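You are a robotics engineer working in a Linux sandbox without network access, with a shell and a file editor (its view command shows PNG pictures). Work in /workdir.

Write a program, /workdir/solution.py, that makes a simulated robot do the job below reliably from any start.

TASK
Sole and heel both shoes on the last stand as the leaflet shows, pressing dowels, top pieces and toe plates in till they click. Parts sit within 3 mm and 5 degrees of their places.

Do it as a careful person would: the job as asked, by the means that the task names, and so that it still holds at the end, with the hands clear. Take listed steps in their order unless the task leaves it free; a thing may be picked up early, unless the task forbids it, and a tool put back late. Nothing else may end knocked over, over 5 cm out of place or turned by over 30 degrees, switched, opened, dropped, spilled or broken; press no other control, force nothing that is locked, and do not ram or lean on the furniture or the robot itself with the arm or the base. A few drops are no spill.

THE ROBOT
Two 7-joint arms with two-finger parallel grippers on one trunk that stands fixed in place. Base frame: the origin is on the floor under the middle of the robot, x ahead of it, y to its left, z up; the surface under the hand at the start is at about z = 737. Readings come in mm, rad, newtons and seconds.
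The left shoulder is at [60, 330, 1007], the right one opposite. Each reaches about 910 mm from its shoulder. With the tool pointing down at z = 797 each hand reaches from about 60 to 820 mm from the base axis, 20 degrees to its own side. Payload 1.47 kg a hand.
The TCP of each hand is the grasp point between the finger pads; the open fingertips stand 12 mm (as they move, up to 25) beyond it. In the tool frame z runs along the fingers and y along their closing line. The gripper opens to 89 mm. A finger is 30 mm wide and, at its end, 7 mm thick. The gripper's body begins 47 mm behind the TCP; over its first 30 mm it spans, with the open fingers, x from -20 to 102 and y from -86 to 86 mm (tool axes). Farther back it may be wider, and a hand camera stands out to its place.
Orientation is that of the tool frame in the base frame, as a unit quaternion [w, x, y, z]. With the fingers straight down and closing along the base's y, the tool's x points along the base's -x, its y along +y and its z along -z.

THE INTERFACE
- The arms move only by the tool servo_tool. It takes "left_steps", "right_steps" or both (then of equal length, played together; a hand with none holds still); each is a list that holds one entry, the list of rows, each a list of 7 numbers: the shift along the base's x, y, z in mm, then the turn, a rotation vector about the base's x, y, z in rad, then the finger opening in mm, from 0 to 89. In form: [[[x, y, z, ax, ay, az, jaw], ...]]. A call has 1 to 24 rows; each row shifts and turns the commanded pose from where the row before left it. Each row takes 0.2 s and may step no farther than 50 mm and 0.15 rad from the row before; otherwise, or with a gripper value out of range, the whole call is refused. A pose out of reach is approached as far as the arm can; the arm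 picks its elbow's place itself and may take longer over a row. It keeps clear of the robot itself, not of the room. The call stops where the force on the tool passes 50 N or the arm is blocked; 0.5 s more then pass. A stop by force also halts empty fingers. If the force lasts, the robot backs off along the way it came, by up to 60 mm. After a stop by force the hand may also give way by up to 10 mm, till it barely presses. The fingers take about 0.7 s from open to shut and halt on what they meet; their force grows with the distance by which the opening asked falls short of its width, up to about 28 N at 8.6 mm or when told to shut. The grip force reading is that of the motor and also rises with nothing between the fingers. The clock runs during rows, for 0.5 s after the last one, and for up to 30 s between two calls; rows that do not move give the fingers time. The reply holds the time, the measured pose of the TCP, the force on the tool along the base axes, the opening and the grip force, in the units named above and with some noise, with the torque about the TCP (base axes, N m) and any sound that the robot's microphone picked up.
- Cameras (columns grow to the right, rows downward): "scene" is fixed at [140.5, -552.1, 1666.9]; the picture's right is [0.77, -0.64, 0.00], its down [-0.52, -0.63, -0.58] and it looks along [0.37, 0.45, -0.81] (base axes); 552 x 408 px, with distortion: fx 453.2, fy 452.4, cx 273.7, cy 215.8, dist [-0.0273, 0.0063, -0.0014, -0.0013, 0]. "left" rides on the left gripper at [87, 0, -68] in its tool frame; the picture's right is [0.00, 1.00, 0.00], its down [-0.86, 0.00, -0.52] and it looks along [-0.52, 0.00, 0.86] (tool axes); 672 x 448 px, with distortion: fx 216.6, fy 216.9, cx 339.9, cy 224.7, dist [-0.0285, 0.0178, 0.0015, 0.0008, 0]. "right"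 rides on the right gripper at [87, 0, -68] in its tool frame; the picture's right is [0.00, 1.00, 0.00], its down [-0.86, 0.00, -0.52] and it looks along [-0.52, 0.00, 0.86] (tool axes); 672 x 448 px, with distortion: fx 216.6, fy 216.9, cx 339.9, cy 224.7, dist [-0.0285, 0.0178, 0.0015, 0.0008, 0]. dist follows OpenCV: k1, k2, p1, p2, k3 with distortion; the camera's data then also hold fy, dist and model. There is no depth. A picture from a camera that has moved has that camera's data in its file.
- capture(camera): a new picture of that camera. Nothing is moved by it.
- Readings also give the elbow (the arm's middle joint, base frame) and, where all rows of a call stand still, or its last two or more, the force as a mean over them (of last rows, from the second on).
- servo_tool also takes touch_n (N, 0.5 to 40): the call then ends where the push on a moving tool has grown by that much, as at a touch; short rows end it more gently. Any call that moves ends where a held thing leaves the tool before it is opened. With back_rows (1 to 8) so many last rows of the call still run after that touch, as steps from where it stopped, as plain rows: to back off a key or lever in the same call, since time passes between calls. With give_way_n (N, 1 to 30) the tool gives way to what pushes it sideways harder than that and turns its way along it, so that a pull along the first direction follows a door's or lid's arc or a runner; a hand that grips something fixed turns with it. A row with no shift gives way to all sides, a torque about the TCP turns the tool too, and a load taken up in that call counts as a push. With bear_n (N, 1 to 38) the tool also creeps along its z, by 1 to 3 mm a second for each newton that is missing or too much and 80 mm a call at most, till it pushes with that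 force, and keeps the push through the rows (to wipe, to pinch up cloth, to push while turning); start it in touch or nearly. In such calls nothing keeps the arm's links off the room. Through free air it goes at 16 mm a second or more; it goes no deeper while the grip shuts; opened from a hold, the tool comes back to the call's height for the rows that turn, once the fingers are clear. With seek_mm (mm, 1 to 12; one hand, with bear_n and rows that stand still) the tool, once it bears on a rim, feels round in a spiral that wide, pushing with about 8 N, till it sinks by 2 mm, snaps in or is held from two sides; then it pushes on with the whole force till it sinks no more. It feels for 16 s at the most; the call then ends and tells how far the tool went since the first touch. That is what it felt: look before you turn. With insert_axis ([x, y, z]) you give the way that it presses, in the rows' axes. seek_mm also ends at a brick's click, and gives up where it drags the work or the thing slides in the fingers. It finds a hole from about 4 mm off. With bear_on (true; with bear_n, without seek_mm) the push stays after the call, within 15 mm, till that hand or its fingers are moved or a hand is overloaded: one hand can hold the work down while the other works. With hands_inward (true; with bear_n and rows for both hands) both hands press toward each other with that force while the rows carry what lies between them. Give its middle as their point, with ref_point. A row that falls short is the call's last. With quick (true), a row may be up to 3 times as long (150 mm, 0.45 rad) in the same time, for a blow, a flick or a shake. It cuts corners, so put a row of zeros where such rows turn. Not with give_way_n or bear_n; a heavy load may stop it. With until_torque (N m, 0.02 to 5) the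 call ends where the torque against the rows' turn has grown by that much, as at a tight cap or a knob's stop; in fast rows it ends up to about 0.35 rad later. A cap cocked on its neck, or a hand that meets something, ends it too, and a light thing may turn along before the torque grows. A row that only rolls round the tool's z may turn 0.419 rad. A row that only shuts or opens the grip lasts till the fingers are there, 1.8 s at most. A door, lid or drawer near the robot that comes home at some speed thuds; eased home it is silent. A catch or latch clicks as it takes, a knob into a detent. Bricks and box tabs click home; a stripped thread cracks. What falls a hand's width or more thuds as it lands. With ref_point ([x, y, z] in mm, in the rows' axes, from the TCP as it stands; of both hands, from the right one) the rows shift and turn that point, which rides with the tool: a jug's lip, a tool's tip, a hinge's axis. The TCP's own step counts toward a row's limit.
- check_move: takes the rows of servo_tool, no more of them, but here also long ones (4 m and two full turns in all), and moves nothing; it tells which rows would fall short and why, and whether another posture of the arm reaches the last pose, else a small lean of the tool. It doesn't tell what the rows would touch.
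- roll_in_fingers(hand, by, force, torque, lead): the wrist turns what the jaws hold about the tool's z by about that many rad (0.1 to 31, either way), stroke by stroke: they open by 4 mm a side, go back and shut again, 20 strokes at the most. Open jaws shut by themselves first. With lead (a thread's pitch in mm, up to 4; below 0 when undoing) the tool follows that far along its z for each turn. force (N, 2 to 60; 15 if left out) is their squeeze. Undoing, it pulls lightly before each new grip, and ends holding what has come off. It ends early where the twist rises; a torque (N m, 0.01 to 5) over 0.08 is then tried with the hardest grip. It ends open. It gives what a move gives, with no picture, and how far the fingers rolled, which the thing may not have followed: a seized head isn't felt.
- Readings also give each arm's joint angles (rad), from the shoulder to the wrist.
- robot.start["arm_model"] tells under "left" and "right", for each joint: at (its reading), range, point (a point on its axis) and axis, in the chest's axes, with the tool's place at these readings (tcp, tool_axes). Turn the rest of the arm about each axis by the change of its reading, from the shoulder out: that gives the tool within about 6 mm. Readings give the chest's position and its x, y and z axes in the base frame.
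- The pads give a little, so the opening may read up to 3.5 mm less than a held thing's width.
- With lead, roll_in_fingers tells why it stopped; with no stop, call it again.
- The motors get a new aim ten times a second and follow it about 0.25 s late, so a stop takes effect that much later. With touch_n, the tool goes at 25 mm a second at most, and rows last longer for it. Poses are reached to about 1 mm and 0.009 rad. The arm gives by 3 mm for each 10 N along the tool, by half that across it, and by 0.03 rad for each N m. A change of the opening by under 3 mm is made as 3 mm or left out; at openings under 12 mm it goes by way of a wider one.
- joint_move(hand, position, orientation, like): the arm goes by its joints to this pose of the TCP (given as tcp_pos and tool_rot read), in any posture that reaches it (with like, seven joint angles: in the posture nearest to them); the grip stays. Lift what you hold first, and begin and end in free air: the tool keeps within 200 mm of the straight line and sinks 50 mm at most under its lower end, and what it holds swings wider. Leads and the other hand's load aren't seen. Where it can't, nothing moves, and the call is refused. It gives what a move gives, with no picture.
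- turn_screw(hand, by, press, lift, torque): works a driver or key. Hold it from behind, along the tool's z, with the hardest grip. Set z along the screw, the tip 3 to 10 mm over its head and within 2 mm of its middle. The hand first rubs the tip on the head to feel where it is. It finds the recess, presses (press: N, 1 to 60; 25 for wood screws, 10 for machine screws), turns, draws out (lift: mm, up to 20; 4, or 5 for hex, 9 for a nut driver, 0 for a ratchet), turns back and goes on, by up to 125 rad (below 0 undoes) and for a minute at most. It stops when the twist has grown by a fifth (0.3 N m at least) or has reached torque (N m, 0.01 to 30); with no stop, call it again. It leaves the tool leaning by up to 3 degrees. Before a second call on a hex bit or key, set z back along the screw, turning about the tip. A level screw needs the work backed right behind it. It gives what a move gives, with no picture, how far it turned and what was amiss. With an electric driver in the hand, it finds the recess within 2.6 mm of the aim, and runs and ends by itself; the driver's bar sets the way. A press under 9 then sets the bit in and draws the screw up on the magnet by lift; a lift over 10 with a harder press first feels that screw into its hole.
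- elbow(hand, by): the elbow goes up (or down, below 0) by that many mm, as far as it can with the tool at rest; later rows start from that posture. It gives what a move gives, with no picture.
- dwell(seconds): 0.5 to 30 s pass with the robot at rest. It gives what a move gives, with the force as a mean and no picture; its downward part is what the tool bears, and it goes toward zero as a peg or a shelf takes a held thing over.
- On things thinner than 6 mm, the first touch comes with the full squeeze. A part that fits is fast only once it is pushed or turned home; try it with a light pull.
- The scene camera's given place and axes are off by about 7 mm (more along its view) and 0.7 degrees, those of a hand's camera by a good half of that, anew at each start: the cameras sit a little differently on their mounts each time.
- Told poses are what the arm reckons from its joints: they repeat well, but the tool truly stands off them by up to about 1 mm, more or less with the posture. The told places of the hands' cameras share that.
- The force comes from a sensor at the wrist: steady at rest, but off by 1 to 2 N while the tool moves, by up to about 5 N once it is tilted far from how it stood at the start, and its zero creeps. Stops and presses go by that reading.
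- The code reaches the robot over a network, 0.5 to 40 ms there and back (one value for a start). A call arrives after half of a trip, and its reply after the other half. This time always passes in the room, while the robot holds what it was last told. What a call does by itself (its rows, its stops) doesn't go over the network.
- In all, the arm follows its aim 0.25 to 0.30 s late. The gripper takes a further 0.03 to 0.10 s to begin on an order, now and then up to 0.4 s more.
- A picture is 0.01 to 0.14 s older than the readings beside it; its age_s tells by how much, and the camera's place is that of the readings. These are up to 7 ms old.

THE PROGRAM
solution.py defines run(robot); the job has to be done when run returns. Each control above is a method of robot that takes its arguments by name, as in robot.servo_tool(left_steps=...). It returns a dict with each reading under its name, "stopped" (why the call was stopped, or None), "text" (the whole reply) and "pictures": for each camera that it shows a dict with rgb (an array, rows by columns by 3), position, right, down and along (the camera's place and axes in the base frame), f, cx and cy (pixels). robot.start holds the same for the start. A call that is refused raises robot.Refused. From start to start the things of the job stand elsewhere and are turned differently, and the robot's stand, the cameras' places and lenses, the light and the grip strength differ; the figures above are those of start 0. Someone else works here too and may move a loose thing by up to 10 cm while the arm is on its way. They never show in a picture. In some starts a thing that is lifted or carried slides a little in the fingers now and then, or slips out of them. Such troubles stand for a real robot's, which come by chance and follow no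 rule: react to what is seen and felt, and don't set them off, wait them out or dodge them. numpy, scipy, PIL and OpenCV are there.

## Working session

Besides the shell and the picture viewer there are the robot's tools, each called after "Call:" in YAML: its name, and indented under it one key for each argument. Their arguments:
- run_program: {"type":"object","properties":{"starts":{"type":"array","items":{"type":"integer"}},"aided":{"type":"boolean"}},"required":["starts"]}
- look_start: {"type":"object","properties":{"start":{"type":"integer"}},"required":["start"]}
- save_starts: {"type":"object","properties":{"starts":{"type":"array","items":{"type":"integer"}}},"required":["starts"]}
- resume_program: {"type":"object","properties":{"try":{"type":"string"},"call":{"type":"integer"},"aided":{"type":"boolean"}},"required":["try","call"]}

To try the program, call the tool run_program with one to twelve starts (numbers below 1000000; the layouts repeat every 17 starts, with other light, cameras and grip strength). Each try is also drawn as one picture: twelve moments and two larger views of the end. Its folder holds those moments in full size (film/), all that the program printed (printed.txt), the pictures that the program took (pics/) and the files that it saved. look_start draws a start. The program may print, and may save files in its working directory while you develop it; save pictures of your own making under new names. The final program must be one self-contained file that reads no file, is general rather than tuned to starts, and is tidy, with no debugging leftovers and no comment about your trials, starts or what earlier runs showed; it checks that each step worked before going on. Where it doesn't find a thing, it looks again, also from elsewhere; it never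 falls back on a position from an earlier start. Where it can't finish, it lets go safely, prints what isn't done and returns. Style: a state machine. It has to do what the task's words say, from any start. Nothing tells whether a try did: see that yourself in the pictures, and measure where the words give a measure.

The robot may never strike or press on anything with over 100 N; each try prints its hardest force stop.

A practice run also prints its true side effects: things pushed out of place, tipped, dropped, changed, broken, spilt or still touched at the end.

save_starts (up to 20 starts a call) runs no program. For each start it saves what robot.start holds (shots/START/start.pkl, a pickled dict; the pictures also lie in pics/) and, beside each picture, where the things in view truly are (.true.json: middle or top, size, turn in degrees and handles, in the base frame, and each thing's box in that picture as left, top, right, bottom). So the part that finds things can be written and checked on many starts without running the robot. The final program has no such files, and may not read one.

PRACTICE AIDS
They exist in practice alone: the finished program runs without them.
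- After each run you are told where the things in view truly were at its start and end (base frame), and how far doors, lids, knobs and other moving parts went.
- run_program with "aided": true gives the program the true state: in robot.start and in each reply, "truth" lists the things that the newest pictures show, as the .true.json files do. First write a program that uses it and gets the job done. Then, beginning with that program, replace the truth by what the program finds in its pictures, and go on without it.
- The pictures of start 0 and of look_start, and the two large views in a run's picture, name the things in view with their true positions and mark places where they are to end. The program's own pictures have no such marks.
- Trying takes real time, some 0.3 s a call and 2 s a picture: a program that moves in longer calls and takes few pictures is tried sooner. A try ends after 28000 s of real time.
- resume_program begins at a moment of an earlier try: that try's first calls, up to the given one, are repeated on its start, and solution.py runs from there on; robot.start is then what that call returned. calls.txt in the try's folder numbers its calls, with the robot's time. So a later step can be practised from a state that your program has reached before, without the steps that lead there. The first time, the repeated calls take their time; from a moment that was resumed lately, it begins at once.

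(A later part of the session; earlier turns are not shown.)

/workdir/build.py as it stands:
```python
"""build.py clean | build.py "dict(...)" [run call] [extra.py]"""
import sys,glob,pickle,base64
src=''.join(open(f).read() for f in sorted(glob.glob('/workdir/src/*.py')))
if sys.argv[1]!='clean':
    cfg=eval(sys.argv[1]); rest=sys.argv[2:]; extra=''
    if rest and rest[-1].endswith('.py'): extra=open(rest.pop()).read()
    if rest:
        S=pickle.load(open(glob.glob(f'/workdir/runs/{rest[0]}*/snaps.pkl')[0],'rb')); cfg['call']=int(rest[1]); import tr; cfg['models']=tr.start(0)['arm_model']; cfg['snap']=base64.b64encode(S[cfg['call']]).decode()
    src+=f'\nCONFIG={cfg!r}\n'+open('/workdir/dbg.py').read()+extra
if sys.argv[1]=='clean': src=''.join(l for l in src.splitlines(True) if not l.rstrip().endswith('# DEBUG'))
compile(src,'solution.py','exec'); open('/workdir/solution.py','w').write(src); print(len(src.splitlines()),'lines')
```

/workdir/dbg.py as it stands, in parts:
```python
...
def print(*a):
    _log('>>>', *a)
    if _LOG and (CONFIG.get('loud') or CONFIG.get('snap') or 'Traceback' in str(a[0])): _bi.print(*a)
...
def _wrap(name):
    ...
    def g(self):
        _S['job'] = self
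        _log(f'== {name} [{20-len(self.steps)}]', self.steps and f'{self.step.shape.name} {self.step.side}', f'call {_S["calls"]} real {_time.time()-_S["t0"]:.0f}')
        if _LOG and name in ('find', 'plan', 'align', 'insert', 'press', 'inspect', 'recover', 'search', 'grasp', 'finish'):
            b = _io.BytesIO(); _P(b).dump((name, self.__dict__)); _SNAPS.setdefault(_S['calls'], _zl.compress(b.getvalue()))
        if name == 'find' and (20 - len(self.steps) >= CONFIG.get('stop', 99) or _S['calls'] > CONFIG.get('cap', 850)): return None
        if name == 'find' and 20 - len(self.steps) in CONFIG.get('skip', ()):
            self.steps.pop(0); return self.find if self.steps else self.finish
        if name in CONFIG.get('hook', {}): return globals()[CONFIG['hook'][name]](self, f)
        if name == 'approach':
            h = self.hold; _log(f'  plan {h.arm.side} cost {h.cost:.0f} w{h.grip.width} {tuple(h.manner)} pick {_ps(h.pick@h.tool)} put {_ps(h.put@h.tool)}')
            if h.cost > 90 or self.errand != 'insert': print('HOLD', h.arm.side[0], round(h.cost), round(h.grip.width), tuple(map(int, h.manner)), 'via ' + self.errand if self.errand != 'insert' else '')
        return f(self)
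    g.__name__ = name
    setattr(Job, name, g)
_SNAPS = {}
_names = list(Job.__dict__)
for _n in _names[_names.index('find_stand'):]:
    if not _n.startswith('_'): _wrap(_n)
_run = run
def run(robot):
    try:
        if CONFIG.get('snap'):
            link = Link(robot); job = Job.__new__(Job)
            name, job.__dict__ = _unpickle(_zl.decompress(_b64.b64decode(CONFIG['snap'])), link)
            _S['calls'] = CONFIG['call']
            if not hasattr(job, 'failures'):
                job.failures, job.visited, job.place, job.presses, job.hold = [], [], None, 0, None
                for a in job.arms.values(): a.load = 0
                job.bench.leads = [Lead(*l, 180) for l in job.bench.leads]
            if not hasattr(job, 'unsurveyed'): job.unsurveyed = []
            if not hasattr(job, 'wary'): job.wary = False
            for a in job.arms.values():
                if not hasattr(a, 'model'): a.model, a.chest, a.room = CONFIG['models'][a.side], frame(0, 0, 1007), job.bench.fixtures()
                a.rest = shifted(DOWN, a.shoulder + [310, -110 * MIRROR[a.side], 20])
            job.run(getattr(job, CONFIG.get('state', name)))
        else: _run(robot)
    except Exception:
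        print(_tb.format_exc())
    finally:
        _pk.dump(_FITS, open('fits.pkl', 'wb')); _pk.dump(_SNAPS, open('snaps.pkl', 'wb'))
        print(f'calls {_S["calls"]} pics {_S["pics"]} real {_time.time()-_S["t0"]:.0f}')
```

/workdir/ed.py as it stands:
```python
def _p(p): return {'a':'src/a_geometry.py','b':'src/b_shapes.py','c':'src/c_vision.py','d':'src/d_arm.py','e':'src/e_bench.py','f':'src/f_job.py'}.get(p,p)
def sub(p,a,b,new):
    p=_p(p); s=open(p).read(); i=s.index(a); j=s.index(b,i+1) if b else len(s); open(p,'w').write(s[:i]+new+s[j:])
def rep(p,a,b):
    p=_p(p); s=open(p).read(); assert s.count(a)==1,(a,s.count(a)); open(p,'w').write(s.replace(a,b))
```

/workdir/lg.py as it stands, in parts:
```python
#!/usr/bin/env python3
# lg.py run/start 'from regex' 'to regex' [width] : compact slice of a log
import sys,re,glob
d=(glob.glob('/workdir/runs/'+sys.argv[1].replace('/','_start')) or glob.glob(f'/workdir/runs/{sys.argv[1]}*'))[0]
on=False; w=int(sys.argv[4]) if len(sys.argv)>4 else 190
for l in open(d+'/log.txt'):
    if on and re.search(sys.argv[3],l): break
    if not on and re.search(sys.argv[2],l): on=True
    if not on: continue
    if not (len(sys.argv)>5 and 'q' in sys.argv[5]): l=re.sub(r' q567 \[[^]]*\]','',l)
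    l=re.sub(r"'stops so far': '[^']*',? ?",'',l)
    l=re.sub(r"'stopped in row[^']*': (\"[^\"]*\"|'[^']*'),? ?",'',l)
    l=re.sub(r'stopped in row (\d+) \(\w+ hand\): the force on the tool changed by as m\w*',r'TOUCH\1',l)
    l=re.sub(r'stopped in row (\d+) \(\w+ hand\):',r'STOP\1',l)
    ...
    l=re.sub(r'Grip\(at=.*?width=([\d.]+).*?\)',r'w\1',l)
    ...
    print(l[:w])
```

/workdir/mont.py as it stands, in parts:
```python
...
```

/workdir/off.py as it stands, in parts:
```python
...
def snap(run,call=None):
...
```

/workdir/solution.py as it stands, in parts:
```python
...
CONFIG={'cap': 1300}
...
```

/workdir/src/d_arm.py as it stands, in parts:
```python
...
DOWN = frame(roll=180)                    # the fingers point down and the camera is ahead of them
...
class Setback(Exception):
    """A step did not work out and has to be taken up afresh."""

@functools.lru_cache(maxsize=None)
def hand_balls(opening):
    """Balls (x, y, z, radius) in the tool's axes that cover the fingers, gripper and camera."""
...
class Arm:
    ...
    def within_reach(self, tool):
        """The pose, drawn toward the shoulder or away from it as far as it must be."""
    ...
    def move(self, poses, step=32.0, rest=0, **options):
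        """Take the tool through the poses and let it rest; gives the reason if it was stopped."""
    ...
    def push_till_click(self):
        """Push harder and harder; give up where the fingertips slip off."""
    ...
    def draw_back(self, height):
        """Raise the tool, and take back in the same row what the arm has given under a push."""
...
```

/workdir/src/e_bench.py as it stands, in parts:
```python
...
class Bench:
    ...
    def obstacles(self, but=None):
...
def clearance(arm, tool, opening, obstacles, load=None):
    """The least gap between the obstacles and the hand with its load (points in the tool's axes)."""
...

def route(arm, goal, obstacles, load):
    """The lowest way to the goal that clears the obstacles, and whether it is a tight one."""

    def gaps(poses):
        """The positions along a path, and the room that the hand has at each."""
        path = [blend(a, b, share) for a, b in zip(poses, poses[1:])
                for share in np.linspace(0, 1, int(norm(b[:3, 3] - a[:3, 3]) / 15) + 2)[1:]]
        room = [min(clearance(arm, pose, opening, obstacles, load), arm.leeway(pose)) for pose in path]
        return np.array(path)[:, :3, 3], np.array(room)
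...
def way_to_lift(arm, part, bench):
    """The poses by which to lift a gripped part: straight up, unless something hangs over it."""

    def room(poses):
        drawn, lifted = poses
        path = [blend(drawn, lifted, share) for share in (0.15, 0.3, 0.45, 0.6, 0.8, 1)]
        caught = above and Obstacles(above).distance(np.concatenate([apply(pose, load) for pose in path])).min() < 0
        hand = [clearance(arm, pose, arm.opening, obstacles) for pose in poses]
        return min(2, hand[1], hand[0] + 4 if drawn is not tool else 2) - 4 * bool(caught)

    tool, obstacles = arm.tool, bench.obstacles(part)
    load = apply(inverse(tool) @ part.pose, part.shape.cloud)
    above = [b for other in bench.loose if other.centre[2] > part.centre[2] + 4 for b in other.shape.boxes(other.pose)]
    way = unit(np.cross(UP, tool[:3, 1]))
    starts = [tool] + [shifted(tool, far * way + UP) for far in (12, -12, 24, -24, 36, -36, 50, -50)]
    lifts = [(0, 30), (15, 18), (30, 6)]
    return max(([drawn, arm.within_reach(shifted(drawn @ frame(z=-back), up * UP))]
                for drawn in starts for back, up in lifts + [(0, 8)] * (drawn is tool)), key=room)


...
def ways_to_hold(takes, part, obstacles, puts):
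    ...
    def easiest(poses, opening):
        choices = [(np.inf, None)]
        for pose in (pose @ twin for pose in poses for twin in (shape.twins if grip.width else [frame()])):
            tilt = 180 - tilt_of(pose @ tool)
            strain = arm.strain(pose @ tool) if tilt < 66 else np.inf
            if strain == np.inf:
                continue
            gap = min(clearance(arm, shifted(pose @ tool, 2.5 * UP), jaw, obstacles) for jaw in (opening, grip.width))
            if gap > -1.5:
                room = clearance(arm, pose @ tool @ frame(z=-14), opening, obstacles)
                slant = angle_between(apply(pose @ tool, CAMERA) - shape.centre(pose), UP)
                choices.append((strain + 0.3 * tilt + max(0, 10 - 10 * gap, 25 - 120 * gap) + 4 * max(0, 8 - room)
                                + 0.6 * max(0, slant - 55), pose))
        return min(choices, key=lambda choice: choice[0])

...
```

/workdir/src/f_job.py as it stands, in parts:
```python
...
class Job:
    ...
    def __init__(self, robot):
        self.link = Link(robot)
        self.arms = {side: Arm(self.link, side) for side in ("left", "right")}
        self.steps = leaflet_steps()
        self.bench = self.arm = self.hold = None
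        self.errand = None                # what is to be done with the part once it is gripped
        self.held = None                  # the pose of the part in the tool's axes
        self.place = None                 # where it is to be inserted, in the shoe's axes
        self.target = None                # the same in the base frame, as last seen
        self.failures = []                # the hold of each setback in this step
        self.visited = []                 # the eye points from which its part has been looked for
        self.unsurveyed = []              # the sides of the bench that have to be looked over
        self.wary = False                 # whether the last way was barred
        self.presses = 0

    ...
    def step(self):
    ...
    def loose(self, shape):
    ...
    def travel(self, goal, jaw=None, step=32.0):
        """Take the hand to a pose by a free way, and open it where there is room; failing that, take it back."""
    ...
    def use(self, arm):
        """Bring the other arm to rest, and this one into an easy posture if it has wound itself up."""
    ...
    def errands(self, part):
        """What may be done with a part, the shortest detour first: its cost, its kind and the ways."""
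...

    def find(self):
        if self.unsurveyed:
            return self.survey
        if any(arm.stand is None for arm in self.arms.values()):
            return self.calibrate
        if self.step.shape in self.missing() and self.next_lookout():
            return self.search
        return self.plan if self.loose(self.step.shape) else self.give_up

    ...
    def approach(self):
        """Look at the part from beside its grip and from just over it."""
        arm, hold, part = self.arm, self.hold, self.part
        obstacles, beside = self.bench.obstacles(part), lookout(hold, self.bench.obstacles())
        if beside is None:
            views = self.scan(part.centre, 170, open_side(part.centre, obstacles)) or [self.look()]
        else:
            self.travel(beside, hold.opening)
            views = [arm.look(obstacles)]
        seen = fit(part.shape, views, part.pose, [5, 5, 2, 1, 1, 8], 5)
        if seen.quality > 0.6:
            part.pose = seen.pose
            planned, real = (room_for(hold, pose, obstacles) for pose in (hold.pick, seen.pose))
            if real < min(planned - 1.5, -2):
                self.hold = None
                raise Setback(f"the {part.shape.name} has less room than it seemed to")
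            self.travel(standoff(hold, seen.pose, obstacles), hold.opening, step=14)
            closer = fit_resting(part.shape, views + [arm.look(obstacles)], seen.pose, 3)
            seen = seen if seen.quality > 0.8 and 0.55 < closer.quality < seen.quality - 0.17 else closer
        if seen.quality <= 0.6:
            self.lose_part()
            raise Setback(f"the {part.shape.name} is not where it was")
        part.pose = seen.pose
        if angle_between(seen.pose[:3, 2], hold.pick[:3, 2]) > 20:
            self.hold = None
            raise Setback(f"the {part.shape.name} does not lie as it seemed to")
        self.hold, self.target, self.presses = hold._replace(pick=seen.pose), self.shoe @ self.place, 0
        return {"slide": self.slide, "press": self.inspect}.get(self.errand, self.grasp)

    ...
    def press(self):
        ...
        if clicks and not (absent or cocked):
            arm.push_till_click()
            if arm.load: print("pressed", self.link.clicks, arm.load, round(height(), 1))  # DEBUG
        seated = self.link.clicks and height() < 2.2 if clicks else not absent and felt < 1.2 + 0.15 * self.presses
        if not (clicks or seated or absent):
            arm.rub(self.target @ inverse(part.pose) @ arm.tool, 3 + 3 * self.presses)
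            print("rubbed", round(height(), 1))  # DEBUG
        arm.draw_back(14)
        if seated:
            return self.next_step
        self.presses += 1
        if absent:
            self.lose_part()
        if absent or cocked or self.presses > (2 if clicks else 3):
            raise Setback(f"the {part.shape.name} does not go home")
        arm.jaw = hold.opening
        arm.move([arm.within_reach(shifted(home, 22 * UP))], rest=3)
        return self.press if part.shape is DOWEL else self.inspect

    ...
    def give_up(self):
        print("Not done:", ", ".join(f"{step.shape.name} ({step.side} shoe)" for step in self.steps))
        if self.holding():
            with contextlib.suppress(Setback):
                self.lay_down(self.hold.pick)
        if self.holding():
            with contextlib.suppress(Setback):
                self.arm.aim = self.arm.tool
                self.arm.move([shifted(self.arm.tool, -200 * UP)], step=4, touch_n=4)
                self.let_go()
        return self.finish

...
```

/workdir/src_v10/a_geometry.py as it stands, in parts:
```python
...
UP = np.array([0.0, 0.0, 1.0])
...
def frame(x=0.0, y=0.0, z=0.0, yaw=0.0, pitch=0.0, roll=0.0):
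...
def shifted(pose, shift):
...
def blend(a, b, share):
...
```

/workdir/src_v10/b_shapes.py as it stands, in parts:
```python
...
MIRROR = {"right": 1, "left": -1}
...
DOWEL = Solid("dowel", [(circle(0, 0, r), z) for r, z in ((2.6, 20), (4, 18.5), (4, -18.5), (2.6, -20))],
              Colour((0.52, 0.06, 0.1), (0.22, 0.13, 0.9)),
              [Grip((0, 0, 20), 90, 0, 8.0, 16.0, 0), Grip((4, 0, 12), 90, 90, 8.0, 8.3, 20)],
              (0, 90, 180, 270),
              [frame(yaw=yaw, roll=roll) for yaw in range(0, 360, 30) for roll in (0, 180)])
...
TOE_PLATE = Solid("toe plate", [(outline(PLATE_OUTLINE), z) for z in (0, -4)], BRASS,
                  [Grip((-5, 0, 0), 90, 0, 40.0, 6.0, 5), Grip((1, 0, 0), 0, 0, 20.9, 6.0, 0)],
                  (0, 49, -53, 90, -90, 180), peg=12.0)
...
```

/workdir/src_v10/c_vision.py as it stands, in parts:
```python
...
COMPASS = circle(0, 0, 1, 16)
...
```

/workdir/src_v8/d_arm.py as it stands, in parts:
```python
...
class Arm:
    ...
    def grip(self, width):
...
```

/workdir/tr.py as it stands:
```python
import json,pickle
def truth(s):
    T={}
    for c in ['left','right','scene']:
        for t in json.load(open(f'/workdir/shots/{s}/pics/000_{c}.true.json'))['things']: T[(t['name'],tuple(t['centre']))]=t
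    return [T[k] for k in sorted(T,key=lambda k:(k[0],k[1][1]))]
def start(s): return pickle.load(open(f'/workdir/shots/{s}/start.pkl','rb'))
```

```bash
cd /workdir && cat > e3.py <<'E'
from ed import *
sub('f','''            part.pose = seen.pose
            planned, real''','''                self.hold = None
                raise Setback(f"the {part.shape.name} has less''','''            part.pose = shifted(seen.pose, max((hold.pick - seen.pose)[2, 3], 0) * UP)
            planned, real = (room_to_grip(arm, pose @ hold.tool, hold.grip, hold.opening, obstacles)
                             for pose in (hold.pick, part.pose))
            if real < min(planned - 1.5, -2):
''')
rep('e','''            gap = min(clearance(arm, shifted(pose @ tool, 2.5 * UP), jaw, obstacles) for jaw in (opening, grip.width))
''','''            gap = room_to_grip(arm, pose @ tool, grip, opening, obstacles)
''')
rep('e','''def route(arm, goal''','''def room_to_grip(arm, tool, grip, opening, obstacles):
    return min(clearance(arm, shifted(tool, 2.5 * UP), jaw, obstacles) for jaw in (opening, grip.width))


def route(arm, goal''')
rep('e','''@functools.lru_cache(maxsize=None)
def tool_on''','''def standoff(hold, pose, obstacles):
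    """The tool's pose from which to come to a hold: behind it, and a little aside where that gives room."""
    tools = (hold.arm.within_reach(pose @ hold.tool @ frame(x, y, -hold.grip.bite - 14))
             for x, y in np.r_[[(0, 0)], 4 * COMPASS[::2], 8 * COMPASS])
    return max(tools, key=lambda tool: min(clearance(hold.arm, tool, hold.opening, obstacles), 0))


@functools.lru_cache(maxsize=None)
def tool_on''')
rep('f','''        self.unsurveyed = []              # the sides''','''        self.pressed = []                 # the arm and the tool's pose for each outer part that has clicked
        self.unsurveyed = []              # the sides''')
rep('f','''        if seated:
            return self.next_step
''','''        if seated:
            self.pressed += [(arm, home)] if clicks and part.shape is not DOWEL else []
            return self.next_step
''')
rep('f','''        return self.find if self.steps else self.finish
''','''        return self.find

    def press_again(self):
        """Something has been heard to pop out: press once more on each outer part that had clicked."""
        for arm, home in self.pressed:
            self.use(arm)
            self.travel(arm.within_reach(shifted(home, 18 * UP)), 0.0)
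            self.link.clicks = 0
            arm.move([shifted(home, 14 * UP), shifted(home, -6 * UP)], step=2, touch_n=4)
            print("again", round((arm.tool - home)[2, 3], 1))  # DEBUG
            arm.push_till_click()
            arm.draw_back(14)
        self.link.pops = 0
        return self.find
''')
rep('f','''    def find(self):
        if self.unsurveyed:''','''    def find(self):
        if self.link.pops:
            return self.press_again
        if not self.steps:
            return self.finish
        if self.unsurveyed:''')
rep('f','''        print("Not done:", ", ".join(f"{step.shape.name} ({step.side} shoe)" for step in self.steps))''','''        undone = [f"{step.shape.name} ({step.side} shoe)" for step in self.steps]
        print("Not done:", ", ".join(undone + ["a part that has popped out"] * bool(self.link.pops)))''')
s=open('dbg.py').read()
s=s.replace("            if not hasattr(job, 'wary')","            if not hasattr(job, 'pressed'): job.pressed = CONFIG.get('pressed') and globals()[CONFIG['pressed']](job) or []\n            if not hasattr(job, 'wary')")
open('dbg.py','w').write(s)
E
python3 e3.py; cat > t83.py <<'E'
from off import *
job=snap('053/74',509); b=job.bench; S=b.stand; arm=job.arms['left']
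part=job.loose(TOE_PLATE)[0]; obs=b.obstacles(part)
part.pose=frame(818.14,99.37,754.3,81.6)
for d,e,H in job.errands(part):
    for h in sorted(H,key=lambda h:h.cost)[:3]:
        g=h.pick@h.tool; so=standoff(h,h.pick,obs)
        print(d,e,round(h.cost),ps(g),'put',ps(h.put@h.tool),(so-g)[:3,3],round(clearance(arm,so,h.opening,obs),1))
        class A:
            tool=g; opening=39.5; balls=arm.balls; within_reach=arm.within_reach
        a,c=way_to_lift(A,part,b); print('   lift',(a-g)[:3,3],(c-g)[:3,3],[round(float(clearance(arm,blend(a,c,s),39.5,obs)),1) for s in (0,.25,.5,.75,1)])
E
python3 t83.py; ./lg.py 051/57 '== plan .19' 'set_down' 170 2>/dev/null | head -30
```

```text
>>> 180 set down 510 [809.74  80.7  761.16] yaw 50.1 tilt 119.9 put [548.44 172.28 935.68] yaw 80.3 tilt 160.8 [ -1.56 -17.76  12.08] -8.6
>>>    lift [-27.02 -42.07   1.  ] [-112.82  -32.38   21.96] [-19.5, -14.2, -13.0, -12.7, -24.4]
>>> 280 set down 180 [813.32  98.65 769.99] yaw 101.4 tilt 157.2 put [692.67 182.4  922.73] yaw 70.3 tilt 157.2 [-0.04 12.97 17.2 ] -2.2
>>>    lift [0. 0. 0.] [-2.29  0.7   8.  ] [0.5, 2.4, 1.9, 1.3, 0.8]
>>> 280 set down 181 [813.87  90.08 772.79] yaw -83.2 tilt 154.3 put [704.4  172.22 925.53] yaw -24.2 tilt 154.3 [ 2.44  5.72 20.62] -0.5
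>>>    lift [0. 0. 0.] [0. 0. 8.] [0.4, 0.4, -0.1, -0.6, -0.9]
>>> 280 set down 181 [813.03  99.96 769.93] yaw 101.5 tilt 157.3 put [693.1  183.67 922.67] yaw 70.4 tilt 157.3 [ 0.   12.96 17.21] -1.9
>>>    lift [0. 0. 0.] [-2.3  0.7  8. ] [0.5, 2.4, 1.9, 1.3, 0.8]
== plan [19] toe plate left call 490 real 961
== approach [19] toe plate left call 490 real 981
plan left cost 178 w39.4767787635916 (False 0 0 0) pick [814.63 96.96 776.31] yaw 101.9 tilt 156.1 put [691.39 177.15 927.9] yaw 70.5 tilt 156.1
>>> HOLD l 178 39 (0 0 0 0) via set down
#491 t954 l 13 [23.17 59.85 2.78] j89 -> [787.1 122.5 928.7] F [0.7 -0.4 0.3] o 89.0 g 0.1 E6/9/626
#493 t956 l 7 [-5.23 29.54 -6.68] j89 -> [781.2 151.7 922.1] F [0.9 -0.6 0.5] o 89.0 g 0.1 E8/18/587
fit toe plate v[88 89] q0.97 s1.00 [818.33 99.18 761.23] yaw 81.4 tilt 0.1 d [-0.15 -3.34 3.38] [0.12 -0.01 -0.4]
>>> tight
#495 t963 l 24 [26.78 -28.26 -27.3] j52 T10 -> [807.7 123.2 895.0] F [0.6 -0.7 0.7] o 52.8 g 0.1 E24/24/638
#496 t969 l 10 [2. -23.12 -96.81] j52 T10 -> [809.8 100.7 797.5] F [0.9 -0.2 0.5] o 52.8 g 0.1 E24/24/638
fit toe plate v[88 89 90] q0.95 s1.00 [818.22 98.98 761.81] yaw 81.0 tilt 3.1 d [-0.1 -0.1 0.64] [2.95 0.15 -0.42]
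fit toe plate v[88 89 90] q0.92 s1.00 [818.3 98.98 761.64] yaw 81.3 tilt 0.1 d [0.07 -0.1 -0.23] [0.07 0.04 0.31]
== grasp [19] toe plate left call 497 real 1006
#498 t970 l 6 [4.53 -7.12 -17.6] j52 T5 -> [814.1 93.6 780.4] F [1.0 -0.5 0.7] o 52.8 g 0.0 E25/16/644
#499 t973 l 8 [0. 0. 0.] j27 -> [814.1 93.6 780.4] F [0.8 -0.4 0.8] o 39.0 g 26.2 E24/16/644
#500 t974 l 1 [-0.23 0.35 0.94] j27 -> [814.1 93.6 780.4] F [0.8 -0.3 0.8] o 39.0 g 26.9 E24/16/644
#501 t975 l 7 [0. 0. 0.] j0 -> [814.1 93.6 780.4] F [1.0 -0.4 0.9] o 39.0 g 26.6 E24/16/644
#502 t977 l 3 [-2.98 0.74 7.37] j0 -> [810.7 94.5 788.0] F [0.8 -0.6 -0.5] o 39.0 g 26.5 E23/21/640
== carry [19] toe plate left call 502 real 1013
```

```bash
cd /workdir && python3 - <<'E'
s=open('dbg.py').read()
s=s.replace("                a.rest = shifted(DOWN, a.shoulder + [310, -110 * MIRROR[a.side], 20])\n","                a.rest = shifted(DOWN, a.shoulder + [310, -110 * MIRROR[a.side], 20]); a.trail = [a.aim]\n")
open('dbg.py','w').write(s)
E
awk 'length>120{print FILENAME": "FNR}' src/*.py; python3 build.py "dict(state='plan', cap=1300)" 053_start74 509
```

```text
src/f_job.py: 461
src/f_job.py: 531
2429 lines
```

Call:
resume_program:
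  try: "053_start74"
  call: 509

```text
start 74: the program ran to its end; ended at 1219 s after 85 calls; force stops 1, the hardest at 62 N; side effects: none; picture: runs/054_start74/film.png
truly, at the start (base frame, mm): steel shank middle [598.0, -314.0, 759.0], turned 1.0 degrees; cork filler middle [664.0, -249.0, 759.0], turned 1.0 degrees; leather sole middle [657.0, -62.0, 767.0], turned 1.0 degrees; dark heel lift middle [558.0, -165.0, 760.0], turned 1.0 degrees; pale heel lift middle [758.0, -160.0, 760.0], turned 1.0 degrees; dark heel lift middle [658.0, -162.0, 760.0], turned 1.0 degrees; steel shank middle [531.0, 532.0, 759.0], turned 9.0 degrees; cork filler middle [608.0, 481.0, 759.0], turned 9.0 degrees; leather sole middle [636.0, 296.0, 767.0], turned 9.0 degrees; dark heel lift middle [520.0, 379.0, 760.0], turned 9.0 degrees; pale heel lift middle [717.0, 411.0, 760.0], turned 9.0 degrees; dark heel lift middle [619.0, 395.0, 760.0], turned 9.0 degrees; heel dowel middle [690.0, -310.0, 768.0], turned 1.0 degrees; heel dowel middle [735.0, -309.0, 768.0], turned 1.0 degrees; rubber top piece middle [560.0, -253.0, 762.0], turned 1.0 degrees; toe plate middle [818.0, 100.0, 747.0], turned 81.0 degrees
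truly, at the end (base frame, mm): leather sole middle [651.0, 56.0, 873.0], turned 6.0 degrees; dark heel lift middle [552.0, 167.0, 883.0], turned 5.0 degrees; pale heel lift middle [564.0, 47.0, 877.0], turned 6.0 degrees; dark heel lift middle [564.0, 47.0, 883.0], turned 5.0 degrees; leather sole middle [640.0, 175.0, 873.0], turned 5.0 degrees; dark heel lift middle [564.0, 47.0, 871.0], turned 6.0 degrees; pale heel lift middle [552.0, 167.0, 877.0], turned 5.0 degrees; dark heel lift middle [552.0, 167.0, 871.0], turned 5.0 degrees; rubber top piece middle [564.0, 47.0, 891.0], turned 5.0 degrees; toe plate middle [748.0, 189.0, 879.0], turned 6.0 degrees; rubber top piece middle [552.0, 167.0, 891.0], turned 4.0 degrees; toe plate middle [760.0, 62.0, 879.0], turned 5.0 degrees; wax tin middle [569.0, -510.0, 753.0], turned -85.0 degrees; parts board middle [619.0, 403.0, 756.0], turned -81.0 degrees; dauber middle [572.0, -645.0, 778.0], turned -85.0 degrees; cream jar middle [617.0, -586.0, 763.0], turned -85.0 degrees
HOLD l 206 40 (0, 0, 0, 0) via set down
Setback: the toe plate has less room than it seemed to
HOLD l 180 40 (0, 0, 0, 0) via set down
tight
tight
Setback: the hand has met something
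tight
Setback: the hand has met something
tight
tight
HOLD l 183 40 (0, 0, 0, 0) via set down
tight
tight
drawn 1.9
short toe plate 1.9
seen 0.93 [ 0.77 -0.18  2.23] [0.02 0.   0.06]
before 1.7
pressed 1 26 -0.5
calls 594 pics 17 real 1179
```

```bash
cd /workdir && ./lg.py 054/74 '== plan' 'zzzz' 175 2>/dev/null | head -90; python3 build.py "dict(state='find', cap=1300)" 053_start68 333
```

```text
== plan [19] toe plate left call 509 real 872
== approach [19] toe plate left call 509 real 886
plan left cost 206 w39.57957081655741 (False 0 0 0) pick [814.13 96.9 769.] yaw -81.0 tilt 159.1 put [693.06 195.27 919.26] yaw -45.5 tilt 116.3
>>> HOLD l 206 40 (0 0 0 0) via set down
#510 t1000 l 13 [25.06 59.55 0.1] j89 -> [786.8 123.4 922.6] F [0.7 1.0 -1.2] o 88.8 g 0.0 E-3/5/625
#512 t1002 l 7 [-4.82 29.66 -6.88] j89 -> [782.3 152.8 916.5] F [0.1 0.8 -1.4] o 88.8 g 0.0 E-1/3/586
fit toe plate v[1 2] q0.98 s1.00 [818.09 99.53 754.45] yaw 81.6 tilt 0.0 d [-0.55 -4. 2.89] [-0.01 -0.03 0.55]
>>> Setback: the toe plate has less room than it seemed to
== recover [19] toe plate left call 513 real 901
== find [19] toe plate left call 513 real 901
== plan [19] toe plate left call 513 real 901
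== approach [19] toe plate left call 513 real 917
plan left cost 180 w39.53065807278858 (False 0 0 0) pick [813.25 98.78 770.04] yaw 101.2 tilt 157.3 put [692.64 182.37 922.63] yaw 70.1 tilt 157.4
>>> HOLD l 180 40 (0 0 0 0) via set down
#514 t1020 l 2 [-0.75 -3.77 2.15] j89 -> [780.9 148.9 918.4] F [0.3 0.8 -1.2] o 88.8 g 0.0 E-1/3/586
#516 t1022 l 7 [5.69 -29.71 7.16] j89 -> [786.8 119.3 925.3] F [0.5 0.5 -1.3] o 88.8 g 0.0 E-4/6/625
fit toe plate v[3 4] q0.98 s1.00 [818.11 99.56 756.15] yaw 81.7 tilt 0.0 d [0.02 0.03 1.7] [0.04 0. 0.08]
>>> tight
#518 t1029 l 24 [9.47 6.44 0.] j53 T10 -> [796.0 125.1 925.9] F [0.6 0.4 -1.6] o 52.8 g 0.1 E10/12/633
#519 t1038 l 23 [16.94 -14.08 -136.29] j53 T10 -> [812.5 111.4 789.9] F [0.2 0.6 -1.2] o 52.8 g 0.0 E17/17/639
fit toe plate v[3 4 5] q0.97 s1.00 [818.14 99.45 755.22] yaw 81.5 tilt 0.2 d [0.02 -0.11 -0.93] [-0.02 0.24 -0.13]
fit toe plate v[3 4 5] q0.98 s1.00 [818.14 99.46 755.23] yaw 81.7 tilt 0.0 d [0.01 0.01 0.01] [0. 0.01 0.13]
== grasp [19] toe plate left call 520 real 945
#521 t1040 l 7 [0.53 -12.81 -18.72] j53 T5 -> [812.7 99.2 771.4] F [0.1 0.6 -0.8] o 52.8 g 0.2 E19/15/642
#522 t1041 l 3 [0.37 -0.3 -0.35] j53 T5 -> [813.8 98.5 771.1] F [0.2 0.8 -1.3] o 52.8 g 0.1 E20/12/645
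#523 t1042 l 3 [-0.29 0.12 -0.17] j53 T5 -> [812.9 98.7 770.9] F [0.2 1.0 -1.2] o 52.8 g 0.2 E18/14/642
#524 t1045 l 8 [0. 0. 0.] j28 -> [813.0 98.7 771.1] F [0.2 1.1 -1.3] o 39.3 g 27.2 E18/14/643
#525 t1046 l 1 [-0.23 0.33 0.97] j28 -> [813.0 98.7 771.1] F [0.2 1.1 -1.2] o 39.3 g 27.4 E18/14/643
#526 t1048 l 7 [0. 0. 0.] j0 -> [813.0 98.7 771.1] F [0.3 1.1 -1.1] o 39.3 g 27.2 E18/14/643
#527 t1049 l 3 [-1.47 0.1 7.31] j0 -> [811.2 98.6 779.0] F [0.0 0.5 -1.2] o 39.3 g 27.3 E18/16/641
== carry [19] toe plate left call 527 real 954
== set_down [19] toe plate left call 527 real 954
>>> tight
#528 t1052 l 17 [-118.59 83.89 173.76] j0 T10 -> [813.0 115.9 780.6] F [1.0 0.4 -0.6] o 39.3 g 27.2 E18/16/641 TOUCH2
#529 t1053 l 2 [-1.8 -17.3 -1.6] j0 T10 -> [811.4 98.4 778.8] F [0.6 0.9 -0.9] o 39.3 g 27.2 E18/16/640
>>> Setback: the hand has met something
== recover [19] toe plate left call 529 real 960
== carry [19] toe plate left call 529 real 960
== set_down [19] toe plate left call 529 real 960
>>> tight
#530 t1056 l 17 [-118.79 84.09 173.96] j0 T10 -> [815.4 117.4 781.0] F [0.5 0.5 -0.7] o 39.3 g 27.0 E18/15/642 TOUCH2
#531 t1058 l 2 [-4. -19. -2.2] j0 T10 -> [811.5 97.3 779.4] F [0.1 0.9 -1.5] o 39.3 g 27.3 E17/17/639
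>>> Setback: the hand has met something
== recover [19] toe plate left call 531 real 966
== carry [19] toe plate left call 531 real 966
== set_down [19] toe plate left call 531 real 966
>>> tight
#532 t1059 l 2 [0.59 1.84 21.55] j0 T10 -> [811.0 99.2 800.3] F [0.2 0.5 -1.5] o 39.3 g 27.2 E18/15/641
#533 t1061 l 4 [1.8 -0.39 -9.61] j0 T4 -> [813.6 99.0 790.8] F [0.3 0.9 -1.5] o 39.3 g 27.0 E18/14/642
#534 t1065 l 21 [0. 0. -31.] j0 T4 -> [813.6 98.3 770.9] F [0.3 0.6 -0.7] o 39.3 g 27.4 E18/13/643 TOUCH17
#535 t1069 l 14 [0. 0. 0.] j53 -> [813.6 98.3 770.9] F [0.4 0.8 -1.0] o 52.8 g 0.0 E18/13/643
#536 t1071 l 4 [-1.29 0.4 22.] j53 -> [812.2 99.1 792.2] F [0.1 0.6 -1.2] o 52.8 g 0.0 E17/15/641
== start_afresh [19] toe plate left call 536 real 977
== recover [19] toe plate left call 536 real 977
== find [19] toe plate left call 536 real 977
== search [19] toe plate left call 536 real 977
>>> tight
#537 t1076 l 13 [-27.43 3.32 112.58] j53 T10 -> [785.0 102.7 905.5] F [0.7 0.6 -1.9] o 52.8 g 0.2 E20/27/630
#538 t1080 l 12 [0. 0. 0.] j89 -> [785.1 102.5 905.6] F [0.8 0.6 -1.7] o 88.8 g 0.1 E20/27/630
#540 t1082 l 7 [-25.86 -31.69 39.19] j89 -> [759.0 70.9 944.0] F [1.1 0.8 -2.2] o 88.8 g 0.0 E16/36/596
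fit mat v[6 7] q0.57 s0.50 [616.79 405.28 746.62] yaw 8.9 tilt 0.0 d [-1.4 1.64 0.08] [0. -0.03 -0.62]
fit mat v[6 7] q0.59 s0.50 [616.03 404.79 746.64] yaw 9.2 tilt 0.0 d [3.16 2.05 0.09] [0.04 -0.01 -0.3]
fit mat v[6 7] q0.34 s0.46 [608.11 460.67 746.58] yaw 8.7 tilt 0.0 d [5.02 -0.59 0.04] [-0.01 0.01 -0.81]
fit mat v[6 7] q0.59 s0.51 [618.12 404.48 746.75] yaw 9.4 tilt 0.0 d [-0.07 0.84 0.21] [0.02 -0. -0.06]
fit mat v[6 7] q0.64 s0.49 [660.99 -172.18 745.88] yaw 1.4 tilt 0.0 d [1.81 -3.11 -0.07] [0. 0.02 0.14]
fit mat v[6 7] q0.52 s0.50 [659.66 -170.82 745.86] yaw 0.7 tilt 0.0 d [5.76 3.76 -0.08] [0.01 0.03 -0.61]
fit mat v[6 7] q0.22 s0.74 [658.63 -96.64 745.96] yaw 0.6 tilt 0.0 d [6.28 7.85 0.02] [-0. 0. -0.71]
fit mat v[6 7] q0.62 s0.49 [658.75 -171.41 746.] yaw 1.4 tilt 0.0 d [-0.43 -2.34 0.05] [0. -0. 0.11]
locate toe plate v[6 7] 2.0s [818.67 99.38 756.53] yaw 81.1 tilt 0.0
== find [19] toe plate left call 541 real 989
== plan [19] toe plate left call 541 real 989
== approach [19] toe plate left call 541 real 1005
plan left cost 183 w39.76277455311208 (False 0 0 0) pick [814.49 91.47 775.04] yaw -83.5 tilt 155.1 put [703.33 173.05 925.54] yaw -24.0 tilt 155.1
>>> HOLD l 183 40 (0 0 0 0) via set down
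#542 t1104 l 13 [28.18 48.14 -16.36] j89 -> [786.4 118.8 927.8] F [0.2 0.7 -1.0] o 88.8 g 0.0 E-7/11/624
#544 t1106 l 7 [-4.26 30.07 -7.07] j89 -> [782.6 149.0 920.2] F [0.5 1.1 -1.0] o 88.8 g 0.1 E-4/11/588
fit toe plate v[8 9] q0.98 s1.00 [818.4 99.2 756.3] yaw 81.0 tilt 0.1 d [-0.27 -0.17 -0.23] [0.06 0.02 -0.05]
>>> tight
#546 t1115 l 22 [32.02 -44.41 -128.47] j53 T10 -> [812.9 105.5 792.0] F [0.4 1.0 -1.1] o 52.8 g 0.1 E-17/17/638
fit toe plate v[8 9 10] q0.95 s1.00 [818.69 99.26 755.12] yaw 80.3 tilt 3.1 d [0.22 -0.02 -1.23] [-2.09 2.31 -0.75]
fit toe plate v[8 9 10] q0.97 s1.00 [818.4 99.06 755.05] yaw 80.9 tilt 0.0 d [-0.22 -0.13 -0.02] [0. 0. 0.64]
== grasp [19] toe plate left call 547 real 1028
#548 t1117 l 7 [0.61 -13.97 -18.34] j53 T5 -> [813.7 90.9 773.6] F [0.7 1.1 -1.4] o 52.8 g 0.0 E-18/14/643
#549 t1120 l 8 [0. 0. 0.] j28 -> [813.8 91.0 773.8] F [0.5 1.1 -1.3] o 39.3 g 26.0 E-18/14/643
#550 t1120 l 1 [-0.24 0.38 0.96] j28 -> [813.9 92.0 774.9] F [0.7 1.1 -1.5] o 39.3 g 26.4 E-18/14/643
#551 t1122 l 7 [0. 0. 0.] j0 -> [813.9 92.0 774.7] F [0.6 1.0 -1.5] o 39.3 g 26.0 E-18/14/643
#552 t1124 l 3 [-1.45 0.9 8.19] j0 -> [812.5 92.7 782.9] F [-0.1 0.6 -1.4] o 39.3 g 26.0 E-17/15/641
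== carry [19] toe plate left call 552 real 1035
== set_down [19] toe plate left call 552 real 1035
>>> tight
2429 lines
```

Call:
resume_program:
  try: "053_start68"
  call: 333

```text
start 68: the program ran to its end; ended at 1256 s after 300 calls; force stops 0; side effects: none; picture: runs/055_start68/film.png
truly, at the start (base frame, mm): steel shank middle [380.0, -387.0, 757.0], turned -3.0 degrees; cork filler middle [451.0, -328.0, 757.0], turned -3.0 degrees; leather sole middle [459.0, -141.0, 766.0], turned -3.0 degrees; dark heel lift middle [352.0, -235.0, 759.0], turned -3.0 degrees; pale heel lift middle [552.0, -246.0, 759.0], turned -3.0 degrees; dark heel lift middle [452.0, -241.0, 759.0], turned -3.0 degrees; steel shank middle [492.0, 453.0, 757.0], turned -5.0 degrees; cork filler middle [554.0, 384.0, 757.0], turned -5.0 degrees; leather sole middle [708.0, 156.0, 758.0], turned 176.0 degrees; dark heel lift middle [442.0, 307.0, 759.0], turned -5.0 degrees; pale heel lift middle [641.0, 288.0, 759.0], turned -5.0 degrees; dark heel lift middle [542.0, 298.0, 759.0], turned -5.0 degrees; heel dowel middle [472.0, -390.0, 767.0], turned -3.0 degrees; heel dowel middle [517.0, -393.0, 767.0], turned -3.0 degrees; rubber top piece middle [347.0, -323.0, 760.0], turned -3.0 degrees; toe plate middle [605.0, -420.0, 743.0], turned -34.0 degrees
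truly, at the end (base frame, mm): leather sole middle [495.0, -26.0, 872.0], turned -4.0 degrees; dark heel lift middle [415.0, 100.0, 882.0], turned -4.0 degrees; pale heel lift middle [407.0, -20.0, 876.0], turned -4.0 degrees; dark heel lift middle [407.0, -20.0, 882.0], turned -5.0 degrees; leather sole middle [503.0, 94.0, 872.0], turned -4.0 degrees; dark heel lift middle [415.0, 100.0, 870.0], turned -4.0 degrees; pale heel lift middle [415.0, 100.0, 876.0], turned -4.0 degrees; dark heel lift middle [407.0, -20.0, 870.0], turned -4.0 degrees; rubber top piece middle [407.0, -20.0, 889.0], turned -6.0 degrees; toe plate middle [612.0, 90.0, 878.0], turned -6.0 degrees; rubber top piece middle [415.0, 100.0, 889.0], turned -3.0 degrees; toe plate middle [603.0, -38.0, 878.0], turned -5.0 degrees; wax tin middle [322.0, -570.0, 751.0], turned -94.0 degrees; parts board middle [460.0, -314.0, 754.0], turned -88.0 degrees; cream jar middle [356.0, -653.0, 762.0], turned -94.0 degrees; parts board middle [544.0, 306.0, 754.0], turned -95.0 degrees
Setback: the dark lift is not where it was
Setback: a mat has been moved
short dark lift 1.1
seen 0.85 [0.13 0.08 0.15] [ 0.17 -0.14 -1.59]
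before 0.2
short dark lift 0.9
seen 0.91 [-0.38  0.08  0.07] [ 0.07  0.06 -0.29]
before 0.0
short pale lift 1.1
seen 0.93 [-0.27 -0.84  0.56] [ 0.24  0.03 -0.18]
before 0.2
short pale lift 0.3
seen 0.93 [0.07 0.43 0.44] [-0.08  0.01 -0.17]
before 0.1
short dark lift -0.1
seen 0.87 [ 0.38  0.65 -0.13] [-0.1   0.03 -0.37]
before 0.1
HOLD r 104 64 (0, 180, 8, 0) 
short dark lift 0.5
seen 0.89 [ 0.1   0.23 -0.05] [-0.45 -0.16  0.18]
before 0.4
short top piece 1.3
seen 0.92 [-0.47  0.01  0.96] [ 0.02 -0.01  0.73]
before 1.3
pressed 1 26 -0.5
short top piece 1.1
seen 0.88 [-0.04 -0.41  0.51] [-0.17 -0.01 -0.08]
before 1.5
pressed 1 26 -0.3
HOLD l 101 21 (0, 0, 0, 0) 
drawn 1.8
short toe plate 1.8
seen 0.94 [0.42 0.51 1.75] [-0.02 -0.03  0.11]
before 1.7
pressed 1 26 0.5
HOLD r 116 40 (0, 0, 0, 0) via set down
short toe plate 2.1
seen 0.9 [-0.07 -0.45  2.07] [-0.02  0.13 -1.48]
before 1.3
pressed 1 26 -0.7
calls 633 pics 53 real 1162
```

```bash
cd /workdir && python3 - <<'E'
from ed import *
rep('e','''    lifts = [(0, 30), (15, 18), (30, 6)]
''','''    lifts, least = [(0, 30), (15, 18), (30, 6)], (0, 15 if part.shape is TOE_PLATE else 8)
''')
rep('e','lifts + [(0, 8)] *','lifts + [least] *')
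E
cp -r src src_v11; python3 build.py "dict(cap=1300)"
```

```text
2429 lines
```

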